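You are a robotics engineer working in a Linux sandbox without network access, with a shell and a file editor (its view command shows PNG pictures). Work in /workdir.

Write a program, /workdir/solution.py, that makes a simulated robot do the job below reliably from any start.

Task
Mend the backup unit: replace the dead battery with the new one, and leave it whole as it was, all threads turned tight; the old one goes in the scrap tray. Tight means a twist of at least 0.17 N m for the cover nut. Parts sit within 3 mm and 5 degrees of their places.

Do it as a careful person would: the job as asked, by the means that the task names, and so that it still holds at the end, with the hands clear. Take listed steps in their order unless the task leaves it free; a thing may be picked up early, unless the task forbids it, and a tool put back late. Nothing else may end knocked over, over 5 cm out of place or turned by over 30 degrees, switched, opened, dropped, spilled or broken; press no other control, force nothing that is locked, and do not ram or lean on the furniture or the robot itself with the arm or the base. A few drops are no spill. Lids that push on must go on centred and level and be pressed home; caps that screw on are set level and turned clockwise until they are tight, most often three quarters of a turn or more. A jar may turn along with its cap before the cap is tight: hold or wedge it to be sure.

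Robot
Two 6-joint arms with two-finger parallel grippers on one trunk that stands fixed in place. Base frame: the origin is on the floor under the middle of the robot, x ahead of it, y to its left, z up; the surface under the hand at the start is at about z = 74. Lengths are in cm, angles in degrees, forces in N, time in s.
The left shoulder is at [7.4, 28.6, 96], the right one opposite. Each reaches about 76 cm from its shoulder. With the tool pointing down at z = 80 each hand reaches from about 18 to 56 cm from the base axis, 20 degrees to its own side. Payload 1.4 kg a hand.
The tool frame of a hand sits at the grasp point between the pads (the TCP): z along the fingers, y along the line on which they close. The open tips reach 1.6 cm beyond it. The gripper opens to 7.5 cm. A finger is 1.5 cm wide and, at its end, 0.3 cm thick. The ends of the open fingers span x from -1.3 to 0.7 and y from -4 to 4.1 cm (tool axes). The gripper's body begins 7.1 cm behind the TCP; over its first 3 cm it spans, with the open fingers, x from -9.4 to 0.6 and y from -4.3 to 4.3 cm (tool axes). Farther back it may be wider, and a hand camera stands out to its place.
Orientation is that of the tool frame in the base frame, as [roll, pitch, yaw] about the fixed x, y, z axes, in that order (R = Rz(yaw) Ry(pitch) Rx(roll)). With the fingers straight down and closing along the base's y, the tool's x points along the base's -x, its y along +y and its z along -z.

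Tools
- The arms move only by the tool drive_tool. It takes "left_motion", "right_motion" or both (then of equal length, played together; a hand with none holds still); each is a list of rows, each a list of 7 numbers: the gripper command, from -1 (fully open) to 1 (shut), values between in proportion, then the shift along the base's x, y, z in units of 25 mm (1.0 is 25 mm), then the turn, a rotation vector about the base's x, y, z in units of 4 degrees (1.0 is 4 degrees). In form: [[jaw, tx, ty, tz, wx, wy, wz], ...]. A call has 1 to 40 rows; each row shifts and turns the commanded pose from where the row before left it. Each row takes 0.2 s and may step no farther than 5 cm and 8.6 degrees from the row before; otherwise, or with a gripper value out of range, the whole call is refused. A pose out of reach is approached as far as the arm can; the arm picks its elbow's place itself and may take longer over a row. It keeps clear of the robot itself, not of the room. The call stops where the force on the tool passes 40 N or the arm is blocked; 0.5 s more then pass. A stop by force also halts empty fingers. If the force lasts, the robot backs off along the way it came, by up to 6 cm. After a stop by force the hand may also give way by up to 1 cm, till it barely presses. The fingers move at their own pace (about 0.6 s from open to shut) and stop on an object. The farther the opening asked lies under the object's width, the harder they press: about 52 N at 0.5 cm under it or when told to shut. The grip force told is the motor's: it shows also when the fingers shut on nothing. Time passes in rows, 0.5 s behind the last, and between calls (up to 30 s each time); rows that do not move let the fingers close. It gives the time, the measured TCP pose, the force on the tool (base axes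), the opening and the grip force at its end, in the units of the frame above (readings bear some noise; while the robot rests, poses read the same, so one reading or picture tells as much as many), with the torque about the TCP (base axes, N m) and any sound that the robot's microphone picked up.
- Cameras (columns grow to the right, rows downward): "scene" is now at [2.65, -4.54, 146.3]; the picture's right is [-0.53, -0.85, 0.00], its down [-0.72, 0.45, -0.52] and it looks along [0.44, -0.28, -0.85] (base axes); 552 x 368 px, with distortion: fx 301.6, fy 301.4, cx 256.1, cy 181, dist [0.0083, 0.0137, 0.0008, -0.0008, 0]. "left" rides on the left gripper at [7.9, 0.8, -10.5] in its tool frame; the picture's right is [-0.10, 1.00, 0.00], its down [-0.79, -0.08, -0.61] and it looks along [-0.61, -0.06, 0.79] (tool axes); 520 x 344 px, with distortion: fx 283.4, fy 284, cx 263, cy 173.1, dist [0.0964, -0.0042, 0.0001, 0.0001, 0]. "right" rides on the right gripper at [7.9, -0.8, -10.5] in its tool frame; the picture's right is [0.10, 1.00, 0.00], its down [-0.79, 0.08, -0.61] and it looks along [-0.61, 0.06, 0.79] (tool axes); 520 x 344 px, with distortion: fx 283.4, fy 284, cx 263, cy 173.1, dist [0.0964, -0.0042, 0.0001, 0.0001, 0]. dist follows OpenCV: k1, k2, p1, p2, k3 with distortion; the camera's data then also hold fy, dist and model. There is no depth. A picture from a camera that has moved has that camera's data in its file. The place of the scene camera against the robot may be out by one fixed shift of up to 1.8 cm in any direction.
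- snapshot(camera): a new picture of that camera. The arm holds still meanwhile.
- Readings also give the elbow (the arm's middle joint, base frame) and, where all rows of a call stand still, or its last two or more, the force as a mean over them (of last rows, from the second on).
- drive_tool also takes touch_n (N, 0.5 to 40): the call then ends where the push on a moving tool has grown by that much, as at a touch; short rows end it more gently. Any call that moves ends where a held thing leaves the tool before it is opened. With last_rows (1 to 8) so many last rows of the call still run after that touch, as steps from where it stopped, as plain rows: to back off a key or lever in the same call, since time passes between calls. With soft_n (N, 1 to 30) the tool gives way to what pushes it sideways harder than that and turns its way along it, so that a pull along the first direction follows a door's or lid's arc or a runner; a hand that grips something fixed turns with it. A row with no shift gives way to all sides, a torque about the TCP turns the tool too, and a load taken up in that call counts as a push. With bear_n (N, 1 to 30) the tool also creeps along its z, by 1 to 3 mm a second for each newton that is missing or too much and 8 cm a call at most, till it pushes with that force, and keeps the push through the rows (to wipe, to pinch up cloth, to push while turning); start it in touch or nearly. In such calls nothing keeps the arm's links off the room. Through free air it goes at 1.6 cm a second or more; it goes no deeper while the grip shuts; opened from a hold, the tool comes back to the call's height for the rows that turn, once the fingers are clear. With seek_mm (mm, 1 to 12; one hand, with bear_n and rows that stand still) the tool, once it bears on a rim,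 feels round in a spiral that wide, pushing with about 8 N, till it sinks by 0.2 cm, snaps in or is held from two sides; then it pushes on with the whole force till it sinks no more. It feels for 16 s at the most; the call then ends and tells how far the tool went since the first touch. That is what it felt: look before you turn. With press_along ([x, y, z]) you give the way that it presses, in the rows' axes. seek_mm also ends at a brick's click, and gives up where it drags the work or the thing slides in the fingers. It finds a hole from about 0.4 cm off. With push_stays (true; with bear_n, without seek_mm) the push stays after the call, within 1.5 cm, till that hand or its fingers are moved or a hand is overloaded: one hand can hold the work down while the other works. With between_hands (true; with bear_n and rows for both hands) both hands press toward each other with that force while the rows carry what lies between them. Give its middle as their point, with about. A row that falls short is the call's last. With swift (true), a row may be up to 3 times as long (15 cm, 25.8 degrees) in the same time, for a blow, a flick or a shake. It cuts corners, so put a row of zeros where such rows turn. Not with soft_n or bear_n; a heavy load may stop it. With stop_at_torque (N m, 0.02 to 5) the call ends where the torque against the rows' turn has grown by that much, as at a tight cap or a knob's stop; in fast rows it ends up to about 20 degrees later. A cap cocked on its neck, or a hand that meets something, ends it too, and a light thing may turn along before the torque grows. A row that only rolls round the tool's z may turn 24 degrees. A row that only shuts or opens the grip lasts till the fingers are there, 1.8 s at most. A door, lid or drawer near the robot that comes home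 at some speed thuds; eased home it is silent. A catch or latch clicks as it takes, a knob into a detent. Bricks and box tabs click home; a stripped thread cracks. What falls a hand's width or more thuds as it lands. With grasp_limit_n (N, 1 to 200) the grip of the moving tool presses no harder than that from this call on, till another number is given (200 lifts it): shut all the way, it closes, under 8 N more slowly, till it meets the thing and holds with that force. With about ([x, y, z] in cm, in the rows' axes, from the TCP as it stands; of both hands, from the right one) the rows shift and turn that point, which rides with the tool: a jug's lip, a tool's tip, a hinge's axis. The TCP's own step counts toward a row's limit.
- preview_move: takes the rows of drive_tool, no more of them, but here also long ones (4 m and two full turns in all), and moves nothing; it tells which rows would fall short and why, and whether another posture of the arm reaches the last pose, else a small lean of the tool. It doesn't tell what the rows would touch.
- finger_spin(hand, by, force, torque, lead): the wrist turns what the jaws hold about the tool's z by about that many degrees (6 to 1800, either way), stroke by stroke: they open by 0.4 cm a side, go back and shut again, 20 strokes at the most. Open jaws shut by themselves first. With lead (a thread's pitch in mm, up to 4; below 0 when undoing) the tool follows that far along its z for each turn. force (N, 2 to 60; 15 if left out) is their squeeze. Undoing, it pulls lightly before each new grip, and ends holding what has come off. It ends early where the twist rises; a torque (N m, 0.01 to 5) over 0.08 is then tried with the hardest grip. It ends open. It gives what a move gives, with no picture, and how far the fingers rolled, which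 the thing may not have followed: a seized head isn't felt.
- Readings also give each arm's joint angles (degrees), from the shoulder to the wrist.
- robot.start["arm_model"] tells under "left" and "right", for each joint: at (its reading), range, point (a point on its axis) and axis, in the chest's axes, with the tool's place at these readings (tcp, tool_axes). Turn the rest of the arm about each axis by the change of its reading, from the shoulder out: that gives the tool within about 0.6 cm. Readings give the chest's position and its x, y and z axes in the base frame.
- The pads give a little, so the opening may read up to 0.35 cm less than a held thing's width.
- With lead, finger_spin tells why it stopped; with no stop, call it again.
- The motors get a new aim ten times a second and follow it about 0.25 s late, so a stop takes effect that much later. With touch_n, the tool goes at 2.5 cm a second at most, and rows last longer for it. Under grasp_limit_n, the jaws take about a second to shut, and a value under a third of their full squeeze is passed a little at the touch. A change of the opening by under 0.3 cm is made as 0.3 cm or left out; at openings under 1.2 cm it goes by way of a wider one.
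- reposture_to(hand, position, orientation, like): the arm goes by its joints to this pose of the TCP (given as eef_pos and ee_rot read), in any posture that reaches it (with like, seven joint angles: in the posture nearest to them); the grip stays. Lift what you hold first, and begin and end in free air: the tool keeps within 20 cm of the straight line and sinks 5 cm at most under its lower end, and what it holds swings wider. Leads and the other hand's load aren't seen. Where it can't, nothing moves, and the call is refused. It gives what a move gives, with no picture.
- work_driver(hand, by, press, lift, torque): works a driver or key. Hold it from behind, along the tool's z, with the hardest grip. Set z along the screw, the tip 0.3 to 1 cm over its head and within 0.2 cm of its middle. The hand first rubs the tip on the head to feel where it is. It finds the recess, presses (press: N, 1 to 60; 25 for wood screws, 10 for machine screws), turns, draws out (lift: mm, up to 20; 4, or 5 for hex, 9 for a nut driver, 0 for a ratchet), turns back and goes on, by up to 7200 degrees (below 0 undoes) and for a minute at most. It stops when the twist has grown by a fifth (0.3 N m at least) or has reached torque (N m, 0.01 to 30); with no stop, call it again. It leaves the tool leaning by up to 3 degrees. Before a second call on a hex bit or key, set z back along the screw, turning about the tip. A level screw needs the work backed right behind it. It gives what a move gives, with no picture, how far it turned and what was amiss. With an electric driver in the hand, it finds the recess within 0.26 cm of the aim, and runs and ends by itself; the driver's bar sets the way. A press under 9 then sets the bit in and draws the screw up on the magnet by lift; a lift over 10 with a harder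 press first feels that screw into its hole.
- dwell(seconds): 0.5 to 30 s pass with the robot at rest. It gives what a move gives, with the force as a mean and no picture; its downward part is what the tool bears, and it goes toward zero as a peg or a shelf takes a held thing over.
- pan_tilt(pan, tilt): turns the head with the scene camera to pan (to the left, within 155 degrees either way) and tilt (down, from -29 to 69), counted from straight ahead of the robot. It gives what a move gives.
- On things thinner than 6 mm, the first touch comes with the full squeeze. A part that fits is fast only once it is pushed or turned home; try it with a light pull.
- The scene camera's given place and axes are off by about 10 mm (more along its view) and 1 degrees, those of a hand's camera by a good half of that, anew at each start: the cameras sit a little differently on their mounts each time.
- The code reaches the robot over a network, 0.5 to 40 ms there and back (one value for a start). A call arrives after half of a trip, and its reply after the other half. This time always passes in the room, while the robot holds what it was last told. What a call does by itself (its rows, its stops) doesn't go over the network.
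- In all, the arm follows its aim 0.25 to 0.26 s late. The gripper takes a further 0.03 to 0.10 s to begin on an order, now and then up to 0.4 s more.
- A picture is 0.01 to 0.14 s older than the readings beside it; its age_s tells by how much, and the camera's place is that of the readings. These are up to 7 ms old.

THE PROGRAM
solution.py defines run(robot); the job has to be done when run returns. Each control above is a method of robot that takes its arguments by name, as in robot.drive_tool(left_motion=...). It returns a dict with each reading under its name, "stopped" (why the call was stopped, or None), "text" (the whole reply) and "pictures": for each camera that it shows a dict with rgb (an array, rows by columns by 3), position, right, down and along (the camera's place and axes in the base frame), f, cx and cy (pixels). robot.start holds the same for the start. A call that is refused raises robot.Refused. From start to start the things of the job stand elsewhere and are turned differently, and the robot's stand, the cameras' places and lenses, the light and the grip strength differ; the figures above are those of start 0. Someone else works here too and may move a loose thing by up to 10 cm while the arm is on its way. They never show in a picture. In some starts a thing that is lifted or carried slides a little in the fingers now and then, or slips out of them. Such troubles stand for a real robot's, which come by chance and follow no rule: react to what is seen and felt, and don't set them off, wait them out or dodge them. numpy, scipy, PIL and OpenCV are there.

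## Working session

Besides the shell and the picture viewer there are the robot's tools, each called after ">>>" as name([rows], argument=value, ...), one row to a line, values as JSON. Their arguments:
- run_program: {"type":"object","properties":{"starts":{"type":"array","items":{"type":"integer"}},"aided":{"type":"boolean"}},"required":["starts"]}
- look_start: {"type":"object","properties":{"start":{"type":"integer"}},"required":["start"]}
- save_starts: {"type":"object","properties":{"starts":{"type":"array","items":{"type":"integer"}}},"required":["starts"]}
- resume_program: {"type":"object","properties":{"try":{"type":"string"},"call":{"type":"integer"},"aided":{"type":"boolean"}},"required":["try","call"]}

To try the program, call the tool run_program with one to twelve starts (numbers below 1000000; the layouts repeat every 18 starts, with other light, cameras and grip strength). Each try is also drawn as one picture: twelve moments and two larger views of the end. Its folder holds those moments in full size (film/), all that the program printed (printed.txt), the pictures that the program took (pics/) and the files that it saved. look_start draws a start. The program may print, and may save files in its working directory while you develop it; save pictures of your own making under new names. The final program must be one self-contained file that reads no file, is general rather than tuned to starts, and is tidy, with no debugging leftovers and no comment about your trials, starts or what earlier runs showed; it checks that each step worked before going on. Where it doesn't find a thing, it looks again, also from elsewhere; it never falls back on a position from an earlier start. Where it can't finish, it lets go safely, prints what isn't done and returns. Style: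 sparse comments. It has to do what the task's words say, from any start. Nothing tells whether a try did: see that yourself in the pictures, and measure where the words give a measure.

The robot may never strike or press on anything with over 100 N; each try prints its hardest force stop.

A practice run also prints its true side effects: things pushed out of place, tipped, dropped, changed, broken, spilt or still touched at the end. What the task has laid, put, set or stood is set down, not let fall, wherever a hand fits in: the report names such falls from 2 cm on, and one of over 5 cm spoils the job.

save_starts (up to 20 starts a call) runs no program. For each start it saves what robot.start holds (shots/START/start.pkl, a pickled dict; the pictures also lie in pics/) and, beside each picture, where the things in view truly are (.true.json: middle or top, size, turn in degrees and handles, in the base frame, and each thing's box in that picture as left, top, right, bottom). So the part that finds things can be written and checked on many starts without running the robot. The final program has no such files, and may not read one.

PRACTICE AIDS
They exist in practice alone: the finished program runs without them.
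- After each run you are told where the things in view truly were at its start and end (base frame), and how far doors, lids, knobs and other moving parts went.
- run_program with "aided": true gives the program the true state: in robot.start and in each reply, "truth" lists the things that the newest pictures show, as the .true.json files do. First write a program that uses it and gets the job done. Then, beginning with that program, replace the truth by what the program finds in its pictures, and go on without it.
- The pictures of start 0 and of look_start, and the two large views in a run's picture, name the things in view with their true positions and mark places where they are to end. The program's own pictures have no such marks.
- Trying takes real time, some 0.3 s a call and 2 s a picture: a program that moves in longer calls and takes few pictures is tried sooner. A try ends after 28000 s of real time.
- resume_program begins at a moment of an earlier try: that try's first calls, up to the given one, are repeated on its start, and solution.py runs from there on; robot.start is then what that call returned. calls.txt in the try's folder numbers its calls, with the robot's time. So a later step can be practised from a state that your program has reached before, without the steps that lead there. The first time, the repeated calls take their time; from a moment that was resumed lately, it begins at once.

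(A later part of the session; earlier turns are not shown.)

```bash
cd /workdir && grep -v snap runs/034_start35/log.txt | cut -c1-230 | head -120
```

```text
0 0 === STEP 0 find the things cpu 0
4 2 mount 0.93 [ 0.13 -0.06  0.02 -0.53  0.09  0.15]
6 6 travel left 0 0 [-55.  -5.  92.  75.  90.   0.] miss [ 0.17  0.23 -0.32  0.11 -0.11 -0.11]
8 6 mount 0.82 [ 0.23  0.03  0.01 -0.6   0.07  0.15]
11 8 mount 0.85 [-0.72  0.36  0.09 -0.22  0.22  0.19]
13 13 travel right 0 0 [-55.  -5.  92.  75.  90.   0.] miss [-0.16 -0.28  0.38  0.01  0.74 -0.08]
15 14 mount 1.00 [-0.69  0.48  0.09 -0.14  0.19  0.19]
17 15 spot backup unit 0.81 (array([52.84, 18.49, 74.92]), np.float64(-72.0)) err [ 0.34 -1.21  0.97 -0.2 ]
17 15 spot new battery 0.80 (array([73.37, -9.63, 74.08]), np.float64(148.0)) err [ 1.47 -1.41  0.08  0.65]
17 15 spot scrap tray 0.37 (array([ 57.02, -28.42,  73.88]), np.float64(2.0)) err [ 3.42 -2.33 -0.12 90.31]
19 24 spot scrap tray 0.21 (array([29.81, 31.91, 73.98]), np.float64(-180.0)) err None
20 29 travel left 0 0 [-63. -22. 128.  74.  90. -93.] miss [-0.02 -0.09  0.39 -0.19  0.33  0.31]
21 29 spot scrap tray 0.27 (array([26.02, 28.15, 74.02]), np.float64(-180.0)) err None
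22 34 travel left 0 0 [-55.  -5.  92.  75.  90.   0.] miss [-0.36  0.    0.32 -0.09 -0.49 -0.13]
23 42 travel right 0 0 [ 50.  26.  96.  51.  40. -82.] miss [-0.24  0.38  0.16 -0.03  0.43 -0.72]
24 42 spot scrap tray 0.17 (array([-1.37, 18.7 , 74.  ]), np.float64(180.0)) err None
25 51 travel right 0 0 [-55.  -5.  92.  75.  90.   0.] miss [ 0.16  0.   -0.06  0.15 -0.59 -0.18]
26 53 travel left 0 0 [-73. -10. 122.  58.  90.   2.] miss [-0.08 -0.16  0.27 -0.3  -0.01 -0.01]
27 53 spot scrap tray 0.25 (array([28.63, 56.12, 74.4 ]), np.float64(-1.0)) err None
28 56 travel left 0 0 [-55.  -5.  92.  75.  90.   0.] miss [ 0.04  0.06  0.01 -0.19 -0.02 -0.21]
29 63 SHORT [-5.12 -0.71 -1.63  1.37  2.64  4.53]
30 63 travel right 0 0 [ 47.  10. 129.  39.  40. -87.] miss [-5.25 -0.71 -1.62  1.36  2.64  4.55]
31 64 SHORT [-5.01 -0.6  -1.62  1.36  2.53  4.16]
32 65 travel right 0 0 [ 47.  10. 129.  39.  40. -87.] miss [-5.05 -0.64 -1.61  1.32  2.59  4.34]
33 66 SHORT [-4.95 -0.64 -1.59  1.32  2.54  4.34]
34 66 travel right 0 0 [ 47.  10. 129.  39.  40. -87.] miss [-4.99 -0.62 -1.63  1.38  2.58  4.31]
34 66 TROUBLE the right arm is held up
38 68 mount 0.82 [ 0.26  0.02  0.01 -0.61  0.08  0.14]
40 70 travel left 0 0 [-55.  -5.  92.  75.  90.   0.] miss [ 0.04  0.09 -0.12 -0.   -0.02 -0.  ]
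42 71 mount 0.81 [ 0.23  0.01 -0.01 -0.6   0.02  0.21]
45 73 mount 0.55 [-0.46  0.34 -0.03 -0.31  0.06  0.33]
47 80 travel right 0 0 [-55.  -5.  92.  75.  90.   0.] miss [-0.06  0.14 -0.3   0.16  0.13 -0.09]
49 81 mount 1.00 [-0.69  0.47  0.1  -0.19  0.21  0.16]
51 82 spot backup unit 0.18 (array([34.69, 48.04, 74.07]), np.float64(71.0)) err [-17.81  28.33   0.12 142.83]
53 85 spot backup unit 0.27 (array([18.74, 41.94, 74.14]), np.float64(-50.0)) err [-33.76  22.26   0.19  21.59]
54 91 travel left 0 0 [-102.  -16.  126.   68.  100.   78.] miss [ 0.16 -0.06  0.34  0.14  0.01  0.18]
55 91 spot backup unit 0.19 (array([ 3.1 , 43.8 , 73.79]), np.float64(-158.0)) err [-49.42  24.1   -0.16 -86.34]
56 96 travel left 0 0 [-70.  -4. 115.  77.  84.  35.] miss [-0.35 -0.03 -0.2   0.04  0.33 -0.09]
57 96 spot backup unit 0.20 (array([29.91, 45.57, 73.87]), np.float64(20.0)) err [-22.6   25.86  -0.08  91.91]
58 102 travel left 0 0 [-12. -15. 126.  59.  91.   3.] miss [-0.29 -0.28  0.59 -0.3  -0.23 -0.25]
59 102 spot backup unit 0.28 (array([41.86, 15.45, 73.89]), np.float64(-89.0)) err [-10.61  -4.24  -0.06 -16.62]
60 109 travel left 0 0 [-105.  -10.  138.   51.  130.   89.] miss [ 0.36 -0.06 -0.03  0.55 -0.28  0.29]
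61 109 spot backup unit 0.20 (array([-9.19, 42.29, 73.8 ]), np.float64(-178.0)) err [ -61.69   22.57   -0.15 -105.78]
62 119 travel left 0 0 [16. 13. 98. 59. 90.  1.] miss [-0.2   0.24 -0.14  0.3   0.32 -0.13]
63 119 spot backup unit 0.83 (array([52.93, 19.4 , 74.36]), np.float64(-71.0)) err [ 0.33 -0.21  0.4   0.77]
63 119 spot new battery 0.44 (array([47.53, 22.23, 73.87]), np.float64(109.0)) err [-24.36  30.42  -0.13 -37.58]
63 119 spot scrap tray 0.18 (array([29.96, 22.36, 73.88]), np.float64(179.0)) err [-23.64  48.46  -0.12 -92.71]
64 129 travel left 0 0 [-55.  -5.  92.  75.  90.   0.] miss [ 0.13  0.37 -0.55  0.13 -0.03 -0.28]
66 131 spot new battery 0.80 (array([73.46, -9.63, 73.99]), np.float64(147.0)) err [ 1.56 -1.41 -0.01  0.16]
68 133 spot scrap tray 0.16 (array([88.88,  3.9 , 74.24]), np.float64(-179.0)) err [ 35.28  30.01   0.24 -90.65]
69 139 travel left 0 0 [20. 39. 79. 22. 83. -8.] miss [ 0.08  0.42 -0.46  0.44 -0.05  0.16]
70 139 spot scrap tray 0.19 (array([ 75.94, -15.35,  74.1 ]), np.float64(36.0)) err [ 22.34  10.75   0.1  123.62]
71 145 travel left 0 0 [-55.  -5.  92.  75.  90.   0.] miss [ 0.29 -0.35  0.37 -0.15  0.2   0.13]
72 148 travel right 0 0 [16. 28. 82. 49. 90.  1.] miss [-0.01  0.19  0.66 -0.49 -0.02 -0.13]
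73 148 spot scrap tray 0.36 (array([ 52.54, -28.39,  73.56]), np.float64(-87.0)) err [-1.06 -2.29 -0.39  0.55]
74 151 travel right 0 0 [ 0. 44. 65. 41. 90. -0.] miss [ 0.21  0.22 -0.29 -0.12  0.08  0.1 ]
75 151 spot scrap tray 0.34 (array([ 68.92, -48.64,  73.47]), np.float64(-3.0)) err [ 15.34 -22.54  -0.48  84.64]
76 154 travel right 0 0 [ 0. 43. 53. 74. 90. -0.] miss [ 0.14 -0.14 -0.    0.1  -0.11  0.1 ]
77 154 spot scrap tray 0.62 (array([ 54.96, -27.64,  73.  ]), np.float64(-179.0)) err [  1.35  -1.5   -0.95 -90.65]
78 159 travel right 0 0 [-55.  -5.  92.  75.  90.   0.] miss [ 0.65  0.36 -0.03  0.2   0.86  0.5 ]
79 162 travel left 0 0 [12. 39. 64. 66. 90. -2.] miss [ 0.12 -0.49  1.21 -0.99 -0.29  0.26]
80 162 calibration view 0.96 [ 0.09 -0.16  0.16 -1.2  -1.19  0.11]
80 162 offset [ 0.01  0.05  0.04  1.32  0.86 -0.14  0.51 -0.37  0.03  0.04  0.03 -0.   -0.28  0.21  0.1 ] rms [0.   0.   0.06 0.   0.04 0.  ] err [0.03 0.03 0.05 0.88]
81 166 travel left 0 0 [ 22.  -3. 143.  -8. 107.  15.] miss [-0.29 -0.1   0.67 -0.38 -0.13 -0.23]
82 166 calibration view 0.90 [ 0.09 -0.15  0.06 -0.6  -0.11 -0.26]
82 166 offset [ 0.01  0.03  0.25  1.22  0.77 -1.05  0.5  -0.46  0.09  0.01  0.01 -0.   -0.32  0.09 -0.82] rms [0.26 0.08 0.15 0.13 0.07 0.05] err [-0.01 -0.09  0.05 -0.04]
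83 169 travel left 0 0 [ 39.  31.  94.  49. 140.  81.] miss [-0.16 -0.39  0.49 -0.36 -0.2  -0.39]
84 169 calibration view 0.90 [-0.03 -0.04 -0.02 -0.22  0.01 -0.12]
84 169 offset [ 0.01  0.1   0.27  1.25  0.78 -1.11  0.49 -0.52  0.08 -0.01 -0.1  -0.   -0.36  0.05 -0.9 ] rms [0.2  0.11 0.07 0.15 0.28 0.18] err [-0.05 -0.13  0.05 -0.13]
85 174 travel left 0 1 [ -5.  11. 115.  25.  61. -42.] miss [-0.03 -0.16  0.21 -0.04  0.13 -0.03]
86 174 calibration view 0.92 [-0.03 -0.04  0.01  0.    0.06 -0.11]
86 174 offset [ 0.01  0.1   0.22  1.26  0.79 -1.14  0.48 -0.44  0.07 -0.02 -0.07 -0.   -0.35  0.11 -0.95] rms [0.21 0.15 0.09 0.15 0.25 0.21] err [-0.04 -0.07  0.05 -0.17]
87 180 travel left 0 0 [ -0.  38.  78.  58.  71. 106.] miss [ 0.01 -0.28  0.77 -0.59  0.08  0.09]
88 180 calibration view 0.96 [-0.   -0.16  0.05 -0.27 -0.03 -0.21]
88 180 offset [ 0.01  0.09  0.17  1.24  0.78 -1.02  0.49 -0.38  0.1   0.1   0.01 -0.   -0.32  0.16 -0.89] rms [0.38 0.17 0.19 0.13 0.41 0.32] err [-0.01 -0.02  0.05 -0.11]
89 187 travel left 0 1 [-10.  34.  80.  62.  50. -83.] miss [-0.    0.07 -0.11  0.74  0.05 -0.18]
90 187 calibration view 0.91 [ 0.03 -0.02  0.03  0.03 -0.03 -0.01]
90 187 offset [ 0.01  0.1   0.14  1.24  0.8  -1.02  0.48 -0.34  0.09  0.09  0.02 -0.   -0.31  0.2  -0.89] rms [0.35 0.17 0.17 0.12 0.38 0.3 ] err [-0.    0.01  0.05 -0.11]
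91 190 travel left 0 0 [ 25.  43.  64.  72. 110. -95.] miss [ 0.03  0.13  0.01 -0.13 -0.01  0.09]
92 190 calibration view 0.94 [ 0.06 -0.02  0.01 -0.15 -0.12  0.02]
92 190 offset [ 0.01  0.14  0.09  1.29  0.79 -1.03  0.46 -0.35  0.09  0.1   0.01 -0.   -0.33  0.2  -0.89] rms [0.33 0.2  0.16 0.14 0.39 0.28] err [-0.02  0.01  0.05 -0.12]
93 197 travel left 0 0 [-55.  -5.  92.  75.  90.   0.] miss [ 0.2   0.5  -0.65  0.61  0.24  0.18]
94 202 travel right 0 0 [48. 44. 67. 29. 92.  2.] miss [ 0.1   0.36 -0.64  0.28  0.24  0.08]
95 202 calibration view 0.95 [-0.1  -0.71 -0.66 -1.14  1.71  0.3 ]
95 202 offset [ 0.02 -0.06 -0.05 -1.89  0.44 -0.08 -0.93 -0.14 -0.29  0.02 -0.04  0.    0.   -0.    0.  ] rms [0.59 0.35 0.35 0.02 0.25 0.31] err [-0.02  0.01  0.05 -0.12]
96 205 travel right 0 0 [ 26.  57.  44.  52.  46. -53.] miss [ 0.05  0.14 -0.31  0.45  0.39  0.06]
97 205 calibration view 0.85 [-0.05  0.08 -0.01  0.51 -0.22  0.36]
97 205 offset [ 0.18  0.06 -0.02 -2.17  0.52  0.41 -0.83 -0.26  0.09 -0.34 -0.08  0.03  0.   -0.    0.  ] rms [0.41 0.36 0.19 0.31 0.35 0.51] err [-0.02  0.01  0.05 -0.12]
98 209 travel right 0 0 [ 47.  25. 103.   2.  92.   2.] miss [-0.28  0.39  0.69 -1.09 -0.38 -0.11]
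99 209 calibration view 0.86 [ 0.14 -0.02 -0.15 -0.03  0.01 -0.27]
99 209 offset [ 0.25  0.27  0.2  -2.75  0.45  0.44 -0.86 -0.39  0.45 -0.46 -0.02  0.05  0.   -0.    0.  ] rms [0.2  0.33 0.31 0.29 0.31 0.58] err [-0.02  0.01  0.05 -0.12]
100 211 travel right 0 0 [ 31.  37.  83.  20.  57. -32.] miss [ 0.06  0.18  0.14 -0.29 -0.    0.29]
101 211 calibration view 0.91 [ 0.03  0.03  0.02  0.1  -0.15  0.21]
101 211 offset [ 0.25  0.28  0.19 -2.72  0.48  0.5  -0.86 -0.38  0.47 -0.47 -0.02  0.05  0.   -0.    0.  ] rms [0.23 0.29 0.3  0.29 0.23 0.57] err [-0.02  0.01  0.05 -0.12]
102 214 travel right 0 0 [47. 53. 33. 63. 91.  2.] miss [-0.12 -0.06  0.56 -0.59 -0.24 -0.41]
103 214 calibration view 0.98 [ 0.03 -0.04  0.01  0.07 -0.03 -0.02]
103 214 offset [ 0.23  0.3   0.2  -2.79  0.45  0.47 -0.89 -0.37  0.53 -0.5   0.01  0.04  0.   -0.    0.  ] rms [0.21 0.24 0.25 0.29 0.21 0.51] err [-0.02  0.01  0.05 -0.12]
103 214 head error [ 0.33 -0.2   0.  ]
104 218 travel right 0 0 [ 3. 43. 68. 59. 90.  3.] miss [ 0.2   0.3   0.28 -0.45 -0.02  0.38]
105 218 see scrap tray 0.40 fit 0.15 300 like 0.44 [ 0.29  0.24  0.   -0.12 -0.09 -0.89] err [  1.64  -1.3    0.   -91.53]
105 218 see scrap tray 1.50 fit 0.37 273 like 0.43 [-0.82 -1.53  1.1  -0.81 -0.49  0.55] err [  0.53  -3.06   1.1  -90.09]
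105 218 TROUBLE the scrap tray is not where it was
106 222 travel right 0 0 [-55.  -5.  92.  75.  90.   0.] miss [ 0.22  0.08 -0.49  0.89 -0.08  0.13]
108 223 spot scrap tray 0.67 (array([ 54.3 , -27.47,  74.16]), np.float64(-88.0)) err [ 0.7  -1.36  0.16 -0.18]
109 228 travel right 0 0 [ 3. 42. 71. 57. 90.  4.] miss [-0.38 -0.02 -0.09 -0.22 -0.21 -0.67]
110 228 see scrap tray 0.40 fit 0.72 171 like 0.66 [-0.64  0.84 -0.05 -0.39  0.23  0.63] err [ 0.07 -0.51 -0.    0.45]
111 230 travel right 0 0 [17. 60. 55. 26. 91.  2.] miss [-0.04 -0.38  0.3  -0.37 -0.02 -0.09]
112 230 see new battery 0.40 fit 0.80 288 like 0.84 [-1.08  1.25 -0.1  -0.4   0.04  0.38] err [ 0.48 -0.15 -0.1   0.54]
112 230 === STEP 1 bring the new battery within reach cpu 46
112 230 route new battery NONE
112 230 route new battery NONE
112 230 TROUBLE the new battery is out of reach
112 230 route new battery NONE
112 230 route new battery NONE
112 230 TROUBLE the new battery is out of reach
112 230 route new battery NONE
112 230 route new battery NONE
112 230 TROUBLE the new battery is out of reach
112 230 route new battery NONE
112 230 route new battery NONE
```

View /workdir/runs/034_start35/film.png

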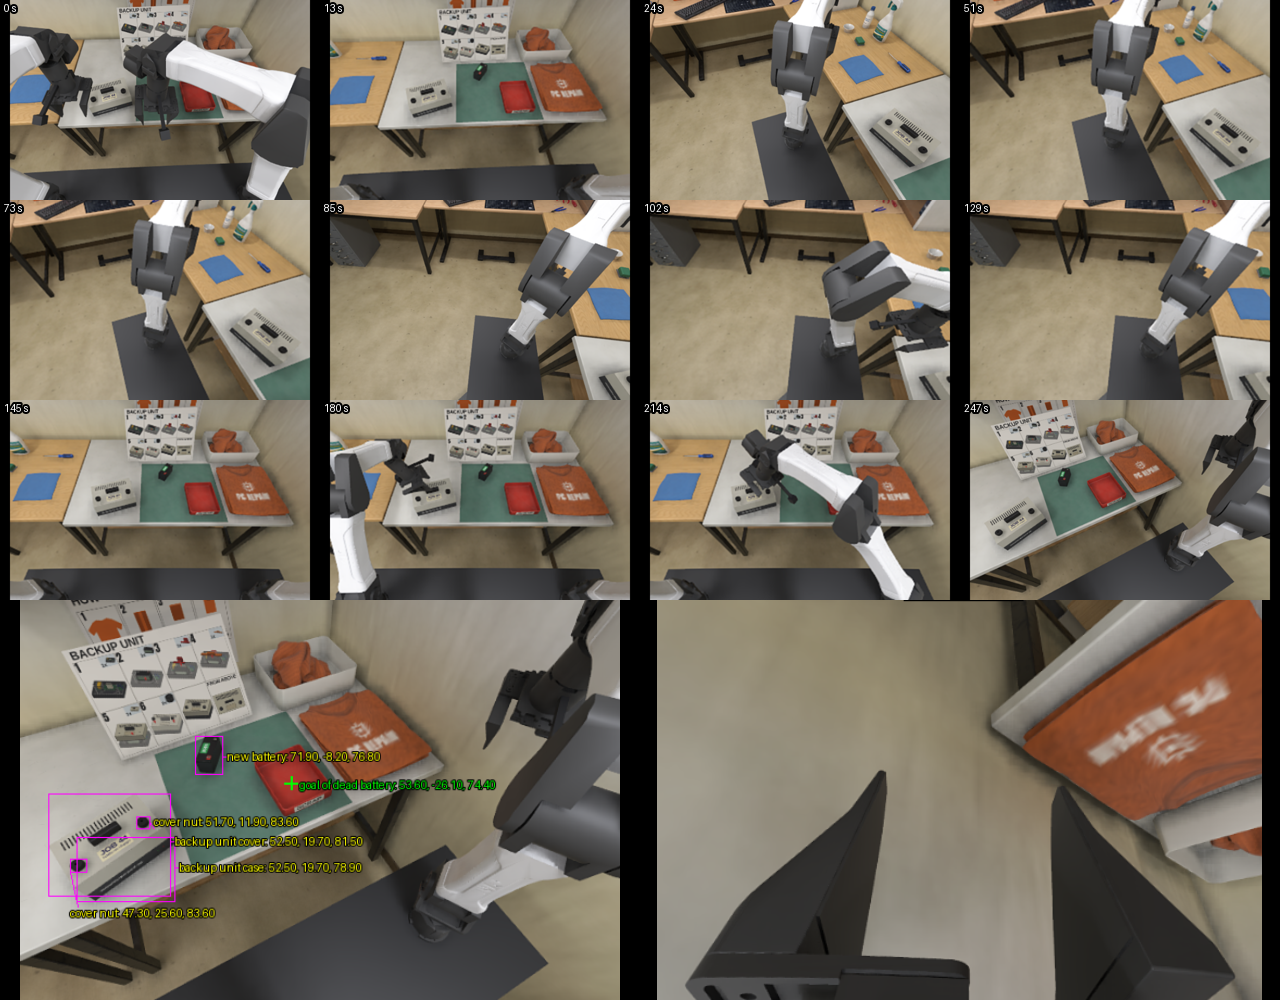

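```bash
cd /workdir && grep -v "snap" runs/034_start39/log.txt | sed -n '/STEP 2/,$p' | cut -c1-200 | tail -52 | head -40; grep snap runs/034_start39/log.txt | tail -12
```

```text
107 201 back [-0.04  0.02 -0.11 -0.19  0.    0.  ]
109 208 undo 860 [-0.04 -0.01 -0.03  0.09 -0.04 -0.3 ] [-3.8  2.6 -1.4] [-0.03 -0.11 -0.1 ] 2.24
112 212 back [-0.08  0.12 -0.1   0.23  0.22 -0.09]
114 219 undo 1075 [-0.01  0.02  0.07  0.   -0.21 -0.68] [-7.5  2.  -2.2] [ 0.04 -0.17 -0.09] 2.29
117 224 back [-0.08  0.02 -0.15  0.05  0.09  0.05]
119 231 undo 1290 [-0.06  0.04 -0.    0.21  0.07 -0.33] [-7.2  1.8 -3.6] [ 0.08 -0.27 -0.11] 2.26
122 235 back [-0.05  0.11 -0.07 -0.05 -0.11 -0.08]
124 242 undo 1505 [ 0.03 -0.12  0.09 -0.02 -0.18 -0.27] [-0.5  0.6 -0.7] [ 0.   -0.18 -0.11] 2.16
127 247 back [-0.07  0.01 -0.02 -0.09  0.1   0.04]
129 253 undo 1720 [-0.    0.07  0.06  0.13  0.01 -0.19] [-1.5  1.8 -1.4] [ 0.09 -0.18 -0.07] 2.18
132 258 back [-0.01  0.11  0.04  0.15  0.06  0.15]
134 265 undo 1935 [ 0.02 -0.02  0.15  0.1   0.03 -0.64] [-0.1  0.4 -1.9] [ 0.05 -0.18 -0.09] 2.26
137 270 back [ 0.02  0.14  0.01  0.31 -0.01 -0.07]
139 276 undo 2150 [-0.02 -0.05  0.11  0.05 -0.03 -0.61] [-5.6  1.4 -2.9] [ 0.07  0.12 -0.08] 2.29
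140 278 pull [-0.05 -0.05  0.15  0.08  0.03 -0.41] [-4.6  0.2 -9.4]
143 283 back [ 0.02  0.2  -0.05  0.47 -0.09 -0.01]
145 289 undo 2365 [ 0.31  0.09  0.58  0.28 -1.02 -0.51] [-5.4  1.5 -0.9] [ 0.05 -0.06 -0.02] 2.21
146 291 pull [ 0.06  0.08  0.65  0.32  0.05 -0.31] [-3.9  1.6 -1.6]
149 295 back [-0.02  0.14 -0.06  0.33 -0.    0.08]
150 298 bad width 0.44
152 300 TROUBLE the left nut was missed
152 300 stroke left 15 -45 170 65
154 302 travel left 0 0 [   8.   35.   79.   71.   76. -110.] miss [-0.1   0.22 -0.04  0.12  0.49 -0.29]
155 302 see backup unit 0.40 fit 0.80 553 like 0.55 [-0.01  0.01 -0.06  0.04  0.16 -0.07] err [-0.14 -0.02 -0.01  0.18]
156 304 reach left nut [ 0.08 -0.06 -0.02 -0.39 -0.1   0.24]
157 307 bad width 0.44
159 309 TROUBLE the left nut was missed
159 309 stroke left 15 -45 170 65
161 311 travel left 1 0 [   8.   35.   79.   71.   76. -110.] miss [-0.02  0.06 -0.21  0.17  0.28  0.09]
162 311 see backup unit 0.40 fit 0.80 558 like 0.52 [-0.09 -0.   -0.08  0.02  0.29  0.11] err [-0.2  -0.02 -0.03  0.29]
163 313 reach left nut [-0.04 -0.14  0.   -0.27  0.31  0.02]
164 316 bad width 0.44
166 318 TROUBLE the left nut was missed
166 318 stroke left 15 -45 170 65
168 320 travel left 1 0 [   8.   35.   79.   71.   76. -110.] miss [-0.04 -0.26  0.42 -0.12 -0.06 -0.04]
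169 320 see backup unit 0.40 fit 0.79 540 like 0.54 [ 0.08 -0.04 -0.04 -0.03  0.1  -0.09] err [-0.11 -0.06  0.01  0.21]
173 324 reach left nut [-0.03 -0.04  0.04 -0.05  0.44 -0.23]
174 327 bad width 0.44
176 329 TROUBLE the left nut was missed
176 329 stroke left 15 -45 170 65
60 105 snap 18 right
68 120 snap 19 right
71 126 snap 20 right
79 136 snap 21 right
81 139 snap 22 right
87 146 snap 23 right
91 165 snap 24 left
155 302 snap 25 left
162 311 snap 26 left
169 320 snap 27 left
179 331 snap 28 left
186 341 snap 29 left
```

```bash
cd /workdir && grep -h -B1 " pull " runs/02[6-9]*/log.txt runs/03*/log.txt | grep -v '^--' | awk '{printf "%s", $0; if ($3=="pull") printf "\n"; else printf " || "}' | sed 's/  */ /g' | cut -c1-200
```

```text
111 212 undo 13 [-0.01 -0.01 0.01 0.3 -0.49 -0.42] [-5.8 0.8 -2.8] [ 0.08 -0.09 -0.04] 2.14 || 112 214 pull [-0.03 0.17 0.07 0.14 0.22 0.34] [-8. 1.6 -4.5]
117 223 undo 14 [-0.04 -0.04 0.05 0.22 -0.15 -0.58] [-11.6 3.7 -3.8] [-0.08 -0.07 -0.05] 2.27 || 118 224 pull [-0.09 0.13 0.09 0.22 0.36 -0.07] [-14. 3.1 -6.3]
123 235 undo 15 [ 0.51 0.25 0.98 0.61 -1.46 -0.14] [1.7 1.1 0.1] [-0.06 0.02 -0.04] 2.27 || 124 236 pull [ 0.32 0.15 1.5 0.4 -1.04 -0.14] [ 5.6 -0.4 0.9]
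181 353 undo 9 [-0.06 0.18 0.15 0.99 0.29 -0.3 ] [-6.4 3.7 -2.2] [-0.04 -0.27 -0.03] 2.23 || 182 354 pull [-0.08 0.2 0.24 1.07 0.24 0.27] [-8.4 3.9 -8.7]
187 366 undo 10 [-0.05 0.21 0.2 0.99 -0.47 -0.62] [-7. 2. -1.6] [ 0.29 -0.01 -0.11] 2.12 || 188 367 pull [-0.08 0.2 0.34 1.08 -0.35 -0.09] [ -9.3 4.4 -10.2]
193 378 undo 11 [ 0.3 -0.03 0.55 0.26 -1.27 -0.14] [-7.9 3.6 -1.5] [ 0.04 -0.13 -0.04] 2.18 || 194 379 pull [ 0.11 0.1 1.01 0.34 -0.49 -0.1 ] [-3.9 1.9 -0.8]
127 253 undo 9 [-0.16 0.27 0.09 0.98 -0.16 -0.77] [-1.1 1.9 -1.5] [ 0.07 0.35 -0.09] 2.29 || 128 254 pull [-0.24 0.36 0.09 0.92 0.06 -0.02] [ -5.7 1.2 -12. ]
133 265 undo 10 [-0.14 0.25 -0.01 1.22 -0.17 -0.85] [ 1.3 1.6 -1.8] [ 0.14 0.23 -0.13] 2.14 || 134 266 pull [-0.27 0.36 0.02 1.21 0.02 -0.21] [ -2.9 0. -12.3]
139 278 undo 11 [ 0.14 -0.18 0.56 -0.24 -1.06 -0.46] [-5. 2.7 -0.5] [ 0.05 -0.07 -0.12] 2.14 || 140 279 pull [-0.13 0. 0.9 0.2 -0.1 -0.19] [-7.6 1.2 -2.2]
231 431 undo 13 [0.01 0.54 0.05 0.25 0.06 0.22] [-4.4 3. -3.8] [-0.08 0.03 -0.07] 2.29 || 232 432 pull [0.04 0.49 0.09 0.25 0.5 0.56] [-8.5 5. -5.4]
237 442 undo 14 [-0.05 0.46 -0.03 0.13 -0.36 0.13] [-5.5 3.4 -3. ] [-0.09 0.11 -0.08] 2.14 || 238 444 pull [-0.01 0.41 0.01 0.18 0.34 0.43] [-6.4 3.6 -3.9]
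243 454 undo 15 [-0.08 0.37 -0.06 0.03 0.24 -0.06] [-5.5 2.5 -2.9] [-0.14 0.17 -0.11] 2.14 || 244 455 pull [-0.06 0.34 0. 0.23 0.62 0.15] [-10.1 5.3 -5.8]
249 465 undo 16 [ 0.14 0.07 0.72 -0.13 -1.3 0.15] [-5.6 2.2 -1. ] [-0.09 -0.02 -0.05] 2.14 || 250 466 pull [-0.05 0.06 1.07 -0.07 -0.48 0.03] [-13.7 5.3 -3.2]
106 216 undo 9 [-0.16 0.27 0.01 0.57 0.39 0.06] [-4.6 0. -2.9] [ 0.13 -0.05 -0.07] 2.27 || 107 217 pull [-0.2 0.2 0.1 0.54 0.49 0.47] [ -2.2 0.5 -12.3]
112 228 undo 10 [-0.15 0.22 0.11 0.53 0.17 -0.27] [-4. 0.9 -1.8] [ 0.08 0.38 -0.01] 2.13 || 113 230 pull [-0.23 0.16 0.22 0.5 0.31 0.15] [ -3.4 1. -12.8]
118 241 undo 11 [-0.14 0.18 0.37 0.68 -0.09 0.21] [-2.6 0.2 -0.8] [ 0.09 -0.01 -0.08] 2.24 || 119 242 pull [-0.02 0.02 1.11 0.12 -0.36 -0.24] [ 0.2 0.6 -2.4]
175 361 undo 9 [-0.03 0.06 0.04 0.15 -0.3 -0.61] [-3.4 1.7 -2.4] [ 0.1 -0.08 -0.09] 2.20 || 176 362 pull [-0.06 0.05 0.18 0.16 -0.33 -0.23] [ -2.9 1.1 -10.9]
181 373 undo 10 [-0.07 0.05 0.02 0.2 0.08 -0.26] [-8.6 3.1 -2.2] [ 0.03 -0.08 -0.11] 2.27 || 182 374 pull [-0.09 0.09 0.16 0.26 0.06 -0.21] [ -1.5 1.4 -11.4]
187 385 undo 11 [ 0.34 -0.15 0.7 -0.06 -1.48 -0.32] [-4.4 1.4 0.5] [ 0.05 -0.07 -0.04] 2.27 || 188 386 pull [ 0.1 -0.04 1.12 -0.32 -0.58 0.02] [ 2.3 -1.8 -0.1]
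118 236 undo 2150 [-0.06 0.08 0.17 0.53 0.17 -0.35] [-5.3 -0.5 -2.4] [-0.13 0.15 -0.13] 2.28 || 119 237 pull [-0.11 0.06 0.22 0.39 0.27 -0.09] [ -6. -2.9 -11.4]
124 249 undo 2365 [ 0.58 0.03 0.69 0.61 -1.19 -0.12] [0. 0.8 0.2] [ 0.05 0.02 -0.03] 2.18 || 125 250 pull [ 0.49 0.01 1.4 0.41 -0.92 -0.05] [ 3.5 1.1 -2.4]
189 380 undo 2150 [ 0.05 -0.17 0.07 -0.19 0.12 -0.57] [-7.5 0.5 -1.7] [-0.04 -0.12 -0.07] 2.24 || 190 382 pull [ 0.03 -0.17 0.13 -0.18 0.2 -0.46] [ -9.7 0.6 -10.5]
195 393 undo 2365 [ 0.33 0.17 0.61 0.74 -0.94 -0.32] [-10.2 0.6 -1.1] [ 0.07 -0.06 -0.06] 2.28 || 196 394 pull [ 0.27 0.19 1.11 0.75 -0.47 -0.13] [-5.3 -0.5 -3.4]
115 237 undo 2150 [ 0.1 0.02 0.06 0.35 -0.16 -0.54] [-0.3 1.9 -1.8] [ 0.02 -0.17 -0.07] 2.14 || 116 239 pull [-0. -0.01 0.09 0.29 0.1 -0.26] [ 0.5 0.5 -10.3]
121 250 undo 2365 [ 0.11 0.17 0.22 0.47 -0.2 -0.4 ] [-3.4 -0.2 0.4] [ 0.11 0.02 -0.04] 2.21 || 122 251 pull [ 0.2 0.07 1.06 0.51 -0.22 -0.21] [ 0.3 0.3 -3.2]
183 380 undo 2150 [-0.03 0.08 0.04 0.29 0.01 -0.58] [-4.7 2. -1.4] [-0.01 0.14 -0.13] 2.27 || 184 381 pull [-0.08 0.09 0.1 0.29 0.09 -0.1 ] [ 1. 0.8 -10.5]
189 392 undo 2365 [ 0.07 0.03 0.48 0.58 -0.13 -0.23] [-7.4 2. -0.4] [ 0.06 -0.09 -0.03] 2.27 || 190 393 pull [ 0.16 -0.16 1.19 -0.06 -0.59 -0.08] [ 0.1 0. -2. ]
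136 254 undo 2040 [ 0.1 0.22 0.1 0.31 -0.39 -0.01] [-12.7 7. -3.8] [-0.21 -0.07 -0.08] 2.28 || 137 256 pull [ 0.1 0.21 0.19 0.23 -0.39 0.14] [-4.4 4.1 -8.4]
142 265 undo 2160 [ 0.49 0.09 1.14 0.41 -1.41 0.01] [-6.7 2.2 -0.1] [-0.05 0.02 -0.05] 2.11 || 143 266 pull [ 0.43 -0.07 1.52 0.23 -0.89 -0.07] [ 0. 0.1 -0.4]
205 397 undo 2150 [-0.07 -0.01 -0. -0.06 0.16 -0.3 ] [-8.4 3. -3.4] [-0.03 -0.3 -0.08] 2.15 || 206 399 pull [-0.08 0.01 0.05 0.01 0.21 -0.11] [ -5.5 2.1 -10. ]
211 410 undo 2365 [ 0.21 -0.15 0.55 -0.16 -0.96 -0.18] [-4.7 2. -0.8] [ 0.04 -0.02 -0.05] 2.24 || 212 412 pull [ 0.02 -0.08 0.9 -0.02 -0.12 -0.1 ] [-2. -0.1 -1.2]
117 238 undo 2150 [ 0.02 -0.07 0.05 -0.21 -0.1 -0.39] [-3.6 0.6 -1.4] [-0.08 -0.11 -0.04] 2.17 || 118 240 pull [-0.01 -0.07 0.02 -0.19 -0.06 -0.23] [ -3.1 0.3 -11.3]
123 251 undo 2365 [ 0.14 0.02 0.43 0.03 -0.34 -0.26] [ 0.9 0.3 -0.7] [ 0.04 0.01 -0.03] 2.21 || 124 252 pull [ 0.14 -0.08 1.15 0.02 -0.49 -0.33] [-1.2 0.8 -2.4]
219 417 undo 2080 [ 0.06 0.13 0.14 -0.15 -0.46 0.27] [-9. 4.9 -2.7] [-0.15 0.02 -0.07] 2.15 || 220 419 pull [ 0.08 0.14 0.16 0.07 -0.09 0.28] [-8. 5.5 -6.2]
225 428 undo 2210 [ 0.61 0.05 1.13 0.09 -1.95 0.22] [-4.2 3.3 -0.4] [-0.06 0. -0.07] 2.18 || 226 429 pull [ 0.38 -0.15 1.44 -0.24 -1.21 0.01] [ 3.1 -0.7 -0.9]
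162 266 undo 1995 [-0.03 -0.02 0.17 -0.06 -0.03 -0.51] [-3.8 -1.6 -3. ] [ 0.04 -0.05 -0.06] 2.15 || 163 267 pull [-0.04 -0.04 0.18 -0.25 0.38 -0.25] [-7. -1.5 -4. ]
168 275 undo 2090 [-0.04 -0.01 0.23 -0.05 -0.06 -0.51] [-15.6 -5.3 -3.7] [ 0.04 -0.09 -0.13] 2.15 || 169 276 pull [-0.01 -0.03 0.28 -0.34 0.41 -0.35] [-7.9 -2.2 -3.5]
174 284 undo 2185 [-0.07 0.07 0.32 0.41 -0.27 -0.46] [-9.4 -3.3 -2.2] [ 0.04 0.12 -0.07] 2.15 || 175 285 pull [-0.05 0.08 0.38 -0. 0.42 0.34] [-2. 0.3 -3.2]
180 293 undo 2280 [ 0.41 0.67 1.38 1.92 -2.08 0.13] [-8.6 -3.2 -0.9] [-0.01 -0.07 -0.12] 2.15 || 181 295 pull [ 0.23 0.43 1.88 0.94 -1.18 0.49] [-7.8 -2.7 0. ]
244 420 undo 2150 [-0.02 0.02 0.12 0.18 0.36 -0.37] [-10.2 -6.3 -3.6] [ 0.27 -0.21 -0.11] 2.29 || 245 422 pull [-0.06 -0.01 0.18 0.16 0.41 -0.22] [ 0.2 -0.9 -9.1]
250 433 undo 2365 [ 0.29 0.17 0.68 0.81 -0.79 -0.42] [-6. -2.8 -1.2] [ 0.07 0. -0.02] 2.26 || 251 434 pull [ 0.32 0.08 1.2 0.22 -0.58 -0.33] [-3.4 -3.7 -0.5]
156 300 undo 2150 [ 0.03 0.19 0.05 0.33 0.72 -0.39] [-3.1 1.1 -1.3] [-0.07 -0.07 -0.06] 2.27 || 157 301 pull [-0.01 0.18 0.18 0.32 0.97 0.1 ] [ 1. 0.1 -10.2]
162 313 undo 2365 [ 0.33 0.1 0.68 -0.09 -0.3 -0.08] [-3.2 0. -1. ] [ 0.08 -0.06 -0.08] 2.27 || 163 314 pull [-0.35 0.15 0.92 0.14 1.28 -0.15] [ 3.7 -0.7 -1.9]
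253 489 undo 2100 [ 0.17 0.19 0.17 -0.23 1.07 0.19] [-0.9 3. -2.4] [-0.31 -0.04 -0.04] 2.13 || 254 491 pull [ 0.13 0.2 0.22 -0.25 1.11 0.45] [-10. 8.5 -7.7]
259 500 undo 2240 [ 0.71 -0.01 0.82 -0.14 -0.48 0.12] [-11.7 7.4 -2.2] [-0.1 0.01 -0.12] 2.13 || 260 501 pull [ 0.83 -0.17 1.36 -0.69 -0.93 0.27] [ 0.3 -0.4 -1.4]
114 221 undo 2150 [-0.01 -0.04 0.13 0.11 0.15 -0.19] [-2.1 1.3 -2. ] [ 0.02 -0.02 -0.09] 2.28 || 115 223 pull [-0.1 -0.05 0.17 0.11 0.37 0.11] [-1.5 0.1 -9.9]
120 234 undo 2365 [ 0.25 -0.01 0.55 0.05 -1.17 -0.17] [-4.2 -1.3 0. ] [ 0.07 0. -0.02] 2.18 || 121 235 pull [ 0.13 -0.14 1.12 0.03 -0.23 -0.12] [-8.6 0.3 -1.2]
186 373 undo 2150 [-0.07 -0.13 0.14 -0.04 0.12 -0.13] [-9.3 3.5 -3.6] [ 0. -0.22 -0.1 ] 2.28 || 187 374 pull [-0.1 -0.1 0.23 -0.02 0.18 -0.04] [-0.2 -0.2 -8.6]
192 386 undo 2365 [ 0.21 -0.39 0.71 -0.22 -1.04 -0.26] [-8. 2.2 -1.1] [ 0.04 -0.06 -0.06] 2.28 || 193 387 pull [ 0.06 -0.25 1.31 -0.38 -0.36 -0.19] [-7.6 1.3 -1.2]
121 232 undo 2150 [ 0.12 0.11 0.03 0.49 -0.48 -0.19] [ 0.9 0.6 -0.8] [-0.01 -0.05 -0.11] 2.18 || 122 234 pull [ 0.05 0.14 0.08 0.57 -0.32 0.18] [-5. 0.6 -8.6]
127 244 undo 2365 [ 0.21 -0.47 0.53 -0.68 -0.65 -0.33] [-8.6 4. -0.7] [ 0.02 -0.12 -0.07] 2.26 || 128 246 pull [ 0.15 -0.39 1.26 -0.48 -0.58 -0.25] [ 1.1 -1.2 -2.4]
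214 394 undo 2025 [ 0.08 0.02 0.02 -0.21 -0.05 -0.22] [-4.6 8.6 -2.4] [-0.17 0.2 -0.11] 2.15 || 215 396 pull [ 0.1 -0.01 0.16 -0.21 0.1 0.35] [-2.5 4.4 -8.9]
220 404 undo 2160 [ 0.16 0.07 0.06 -0.28 0. 0.2 ] [-8.2 11.3 -3.5] [-0.17 -0.11 -0.09] 2.15 || 221 406 pull [ 0.12 0.08 0.1 -0.26 0.07 0.29] [ -2.4 6.5 -10.6]
226 415 undo 2295 [ 0.67 -0.29 0.96 -0.25 -1.84 -0.21] [-6.8 8.4 -0.7] [-0.11 -0.03 -0.08] 2.15 || 227 416 pull [ 0.47 -0.24 1.5 -0.26 -0.99 -0.2 ] [-2.9 4. -3. ]
134 253 undo 2150 [ 0. -0.02 0.06 -0.01 0.37 -0.43] [-6.5 0.5 -2.9] [ 0.03 -0.13 -0.06] 2.18 || 135 254 pull [-0.02 -0.02 0.15 -0.01 0.47 -0.23] [ -7.4 2.5 -11.4]
140 265 undo 2365 [ 0.37 -0.03 0.67 -0.16 -0.75 -0.38] [-3.7 1.2 -0.4] [ 0.05 -0.02 -0.03] 2.15 || 141 266 pull [ 0.28 -0.08 1.4 -0.29 -0.33 -0.28] [ 2. 0.8 -1.6]
216 408 undo 2040 [ 0.17 0.24 0.02 0.79 0.28 -0.14] [-10.9 6.8 -5. ] [-0.18 -0.47 -0.05] 2.15 || 217 410 pull [0.14 0.25 0.22 0.89 0.53 0.16] [-4.9 2.6 -9.8]
222 420 undo 2210 [ 0.34 -0.4 0.83 -0.58 -0.69 -0.67] [ 1.2 -0.6 0.2] [-0.03 0.08 -0.1 ] 2.25 || 223 421 pull [ 0.13 -0.24 1.41 -0.17 -0.24 -0.44] [ 7.3 -3.6 0.1]
124 260 undo 2150 [ 0.02 -0.04 0.03 0.28 -0.03 -0.14] [-12.2 -1.6 -5.3] [ 0.12 -0.14 -0.07] 2.18 || 125 261 pull [ 0.01 -0.07 0.07 0.19 0.01 -0.09] [ -6.5 -1. -10.7]
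130 272 undo 2365 [ 0.2 -0.14 0.6 0.34 -0.96 -0.34] [-7.3 -0.4 -0.6] [ 0.03 -0.07 -0.04] 2.25 || 131 274 pull [ 0.08 -0.1 1.23 0.06 -0.46 -0.19] [-6.8 -2. -2.1]
193 406 undo 2150 [-0.08 0.13 0.11 0.38 -0.06 -0.37] [-4. 1.2 -0.4] [ 0.11 0.1 -0.1 ] 2.15 || 194 407 pull [-0.15 0.11 0.19 0.42 0.16 -0.23] [ -1.3 1.4 -10.4]
199 419 undo 2365 [ 0.1 0.07 0.46 -0.08 -0.51 -0.43] [-0.8 -0.5 -0.5] [ 0.09 0. -0.09] 2.20 || 200 420 pull [ 0.03 -0.09 1.23 -0.19 -0.53 -0.25] [-0.5 1.6 -2.7]
139 276 undo 2150 [-0.02 -0.05 0.11 0.05 -0.03 -0.61] [-5.6 1.4 -2.9] [ 0.07 0.12 -0.08] 2.29 || 140 278 pull [-0.05 -0.05 0.15 0.08 0.03 -0.41] [-4.6 0.2 -9.4]
145 289 undo 2365 [ 0.31 0.09 0.58 0.28 -1.02 -0.51] [-5.4 1.5 -0.9] [ 0.05 -0.06 -0.02] 2.21 || 146 291 pull [ 0.06 0.08 0.65 0.32 0.05 -0.31] [-3.9 1.6 -1.6]
164 301 undo 2025 [-0.02 -0. 0.08 -0.2 -0.14 -0.12] [-14.9 4.9 -4. ] [-0.23 -0.24 -0.11] 2.14 || 165 302 pull [-0.06 -0.01 0.21 -0.25 -0.04 0.22] [ -9.2 3.7 -10.6]
170 311 undo 2160 [ 0.55 0.07 1.06 0.31 -1.97 -0.05] [-7.6 2.3 -0.9] [-0.06 -0.03 -0.04] 2.12 || 171 313 pull [ 0.41 -0.04 1.51 0.16 -1.22 -0.16] [0.8 1.2 1. ]
252 460 undo 2100 [-0.01 -0.02 0.1 -0.21 0.08 -0.19] [-2.2 1. -2.1] [-0.13 -0.11 -0.08] 2.21 || 253 461 pull [-0.15 0.02 0.12 -0.1 0.37 -0.03] [-10.3 4.4 -9.3]
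258 471 undo 2250 [ 0.32 -0.13 0.88 -0.59 -1.2 -0. ] [-0.8 0.8 0.4] [-0.05 0. -0.04] 2.29 || 259 472 pull [ 0.1 -0.07 1.41 -0.26 -0.56 -0.05] [-7. 3.2 -1.6]
```

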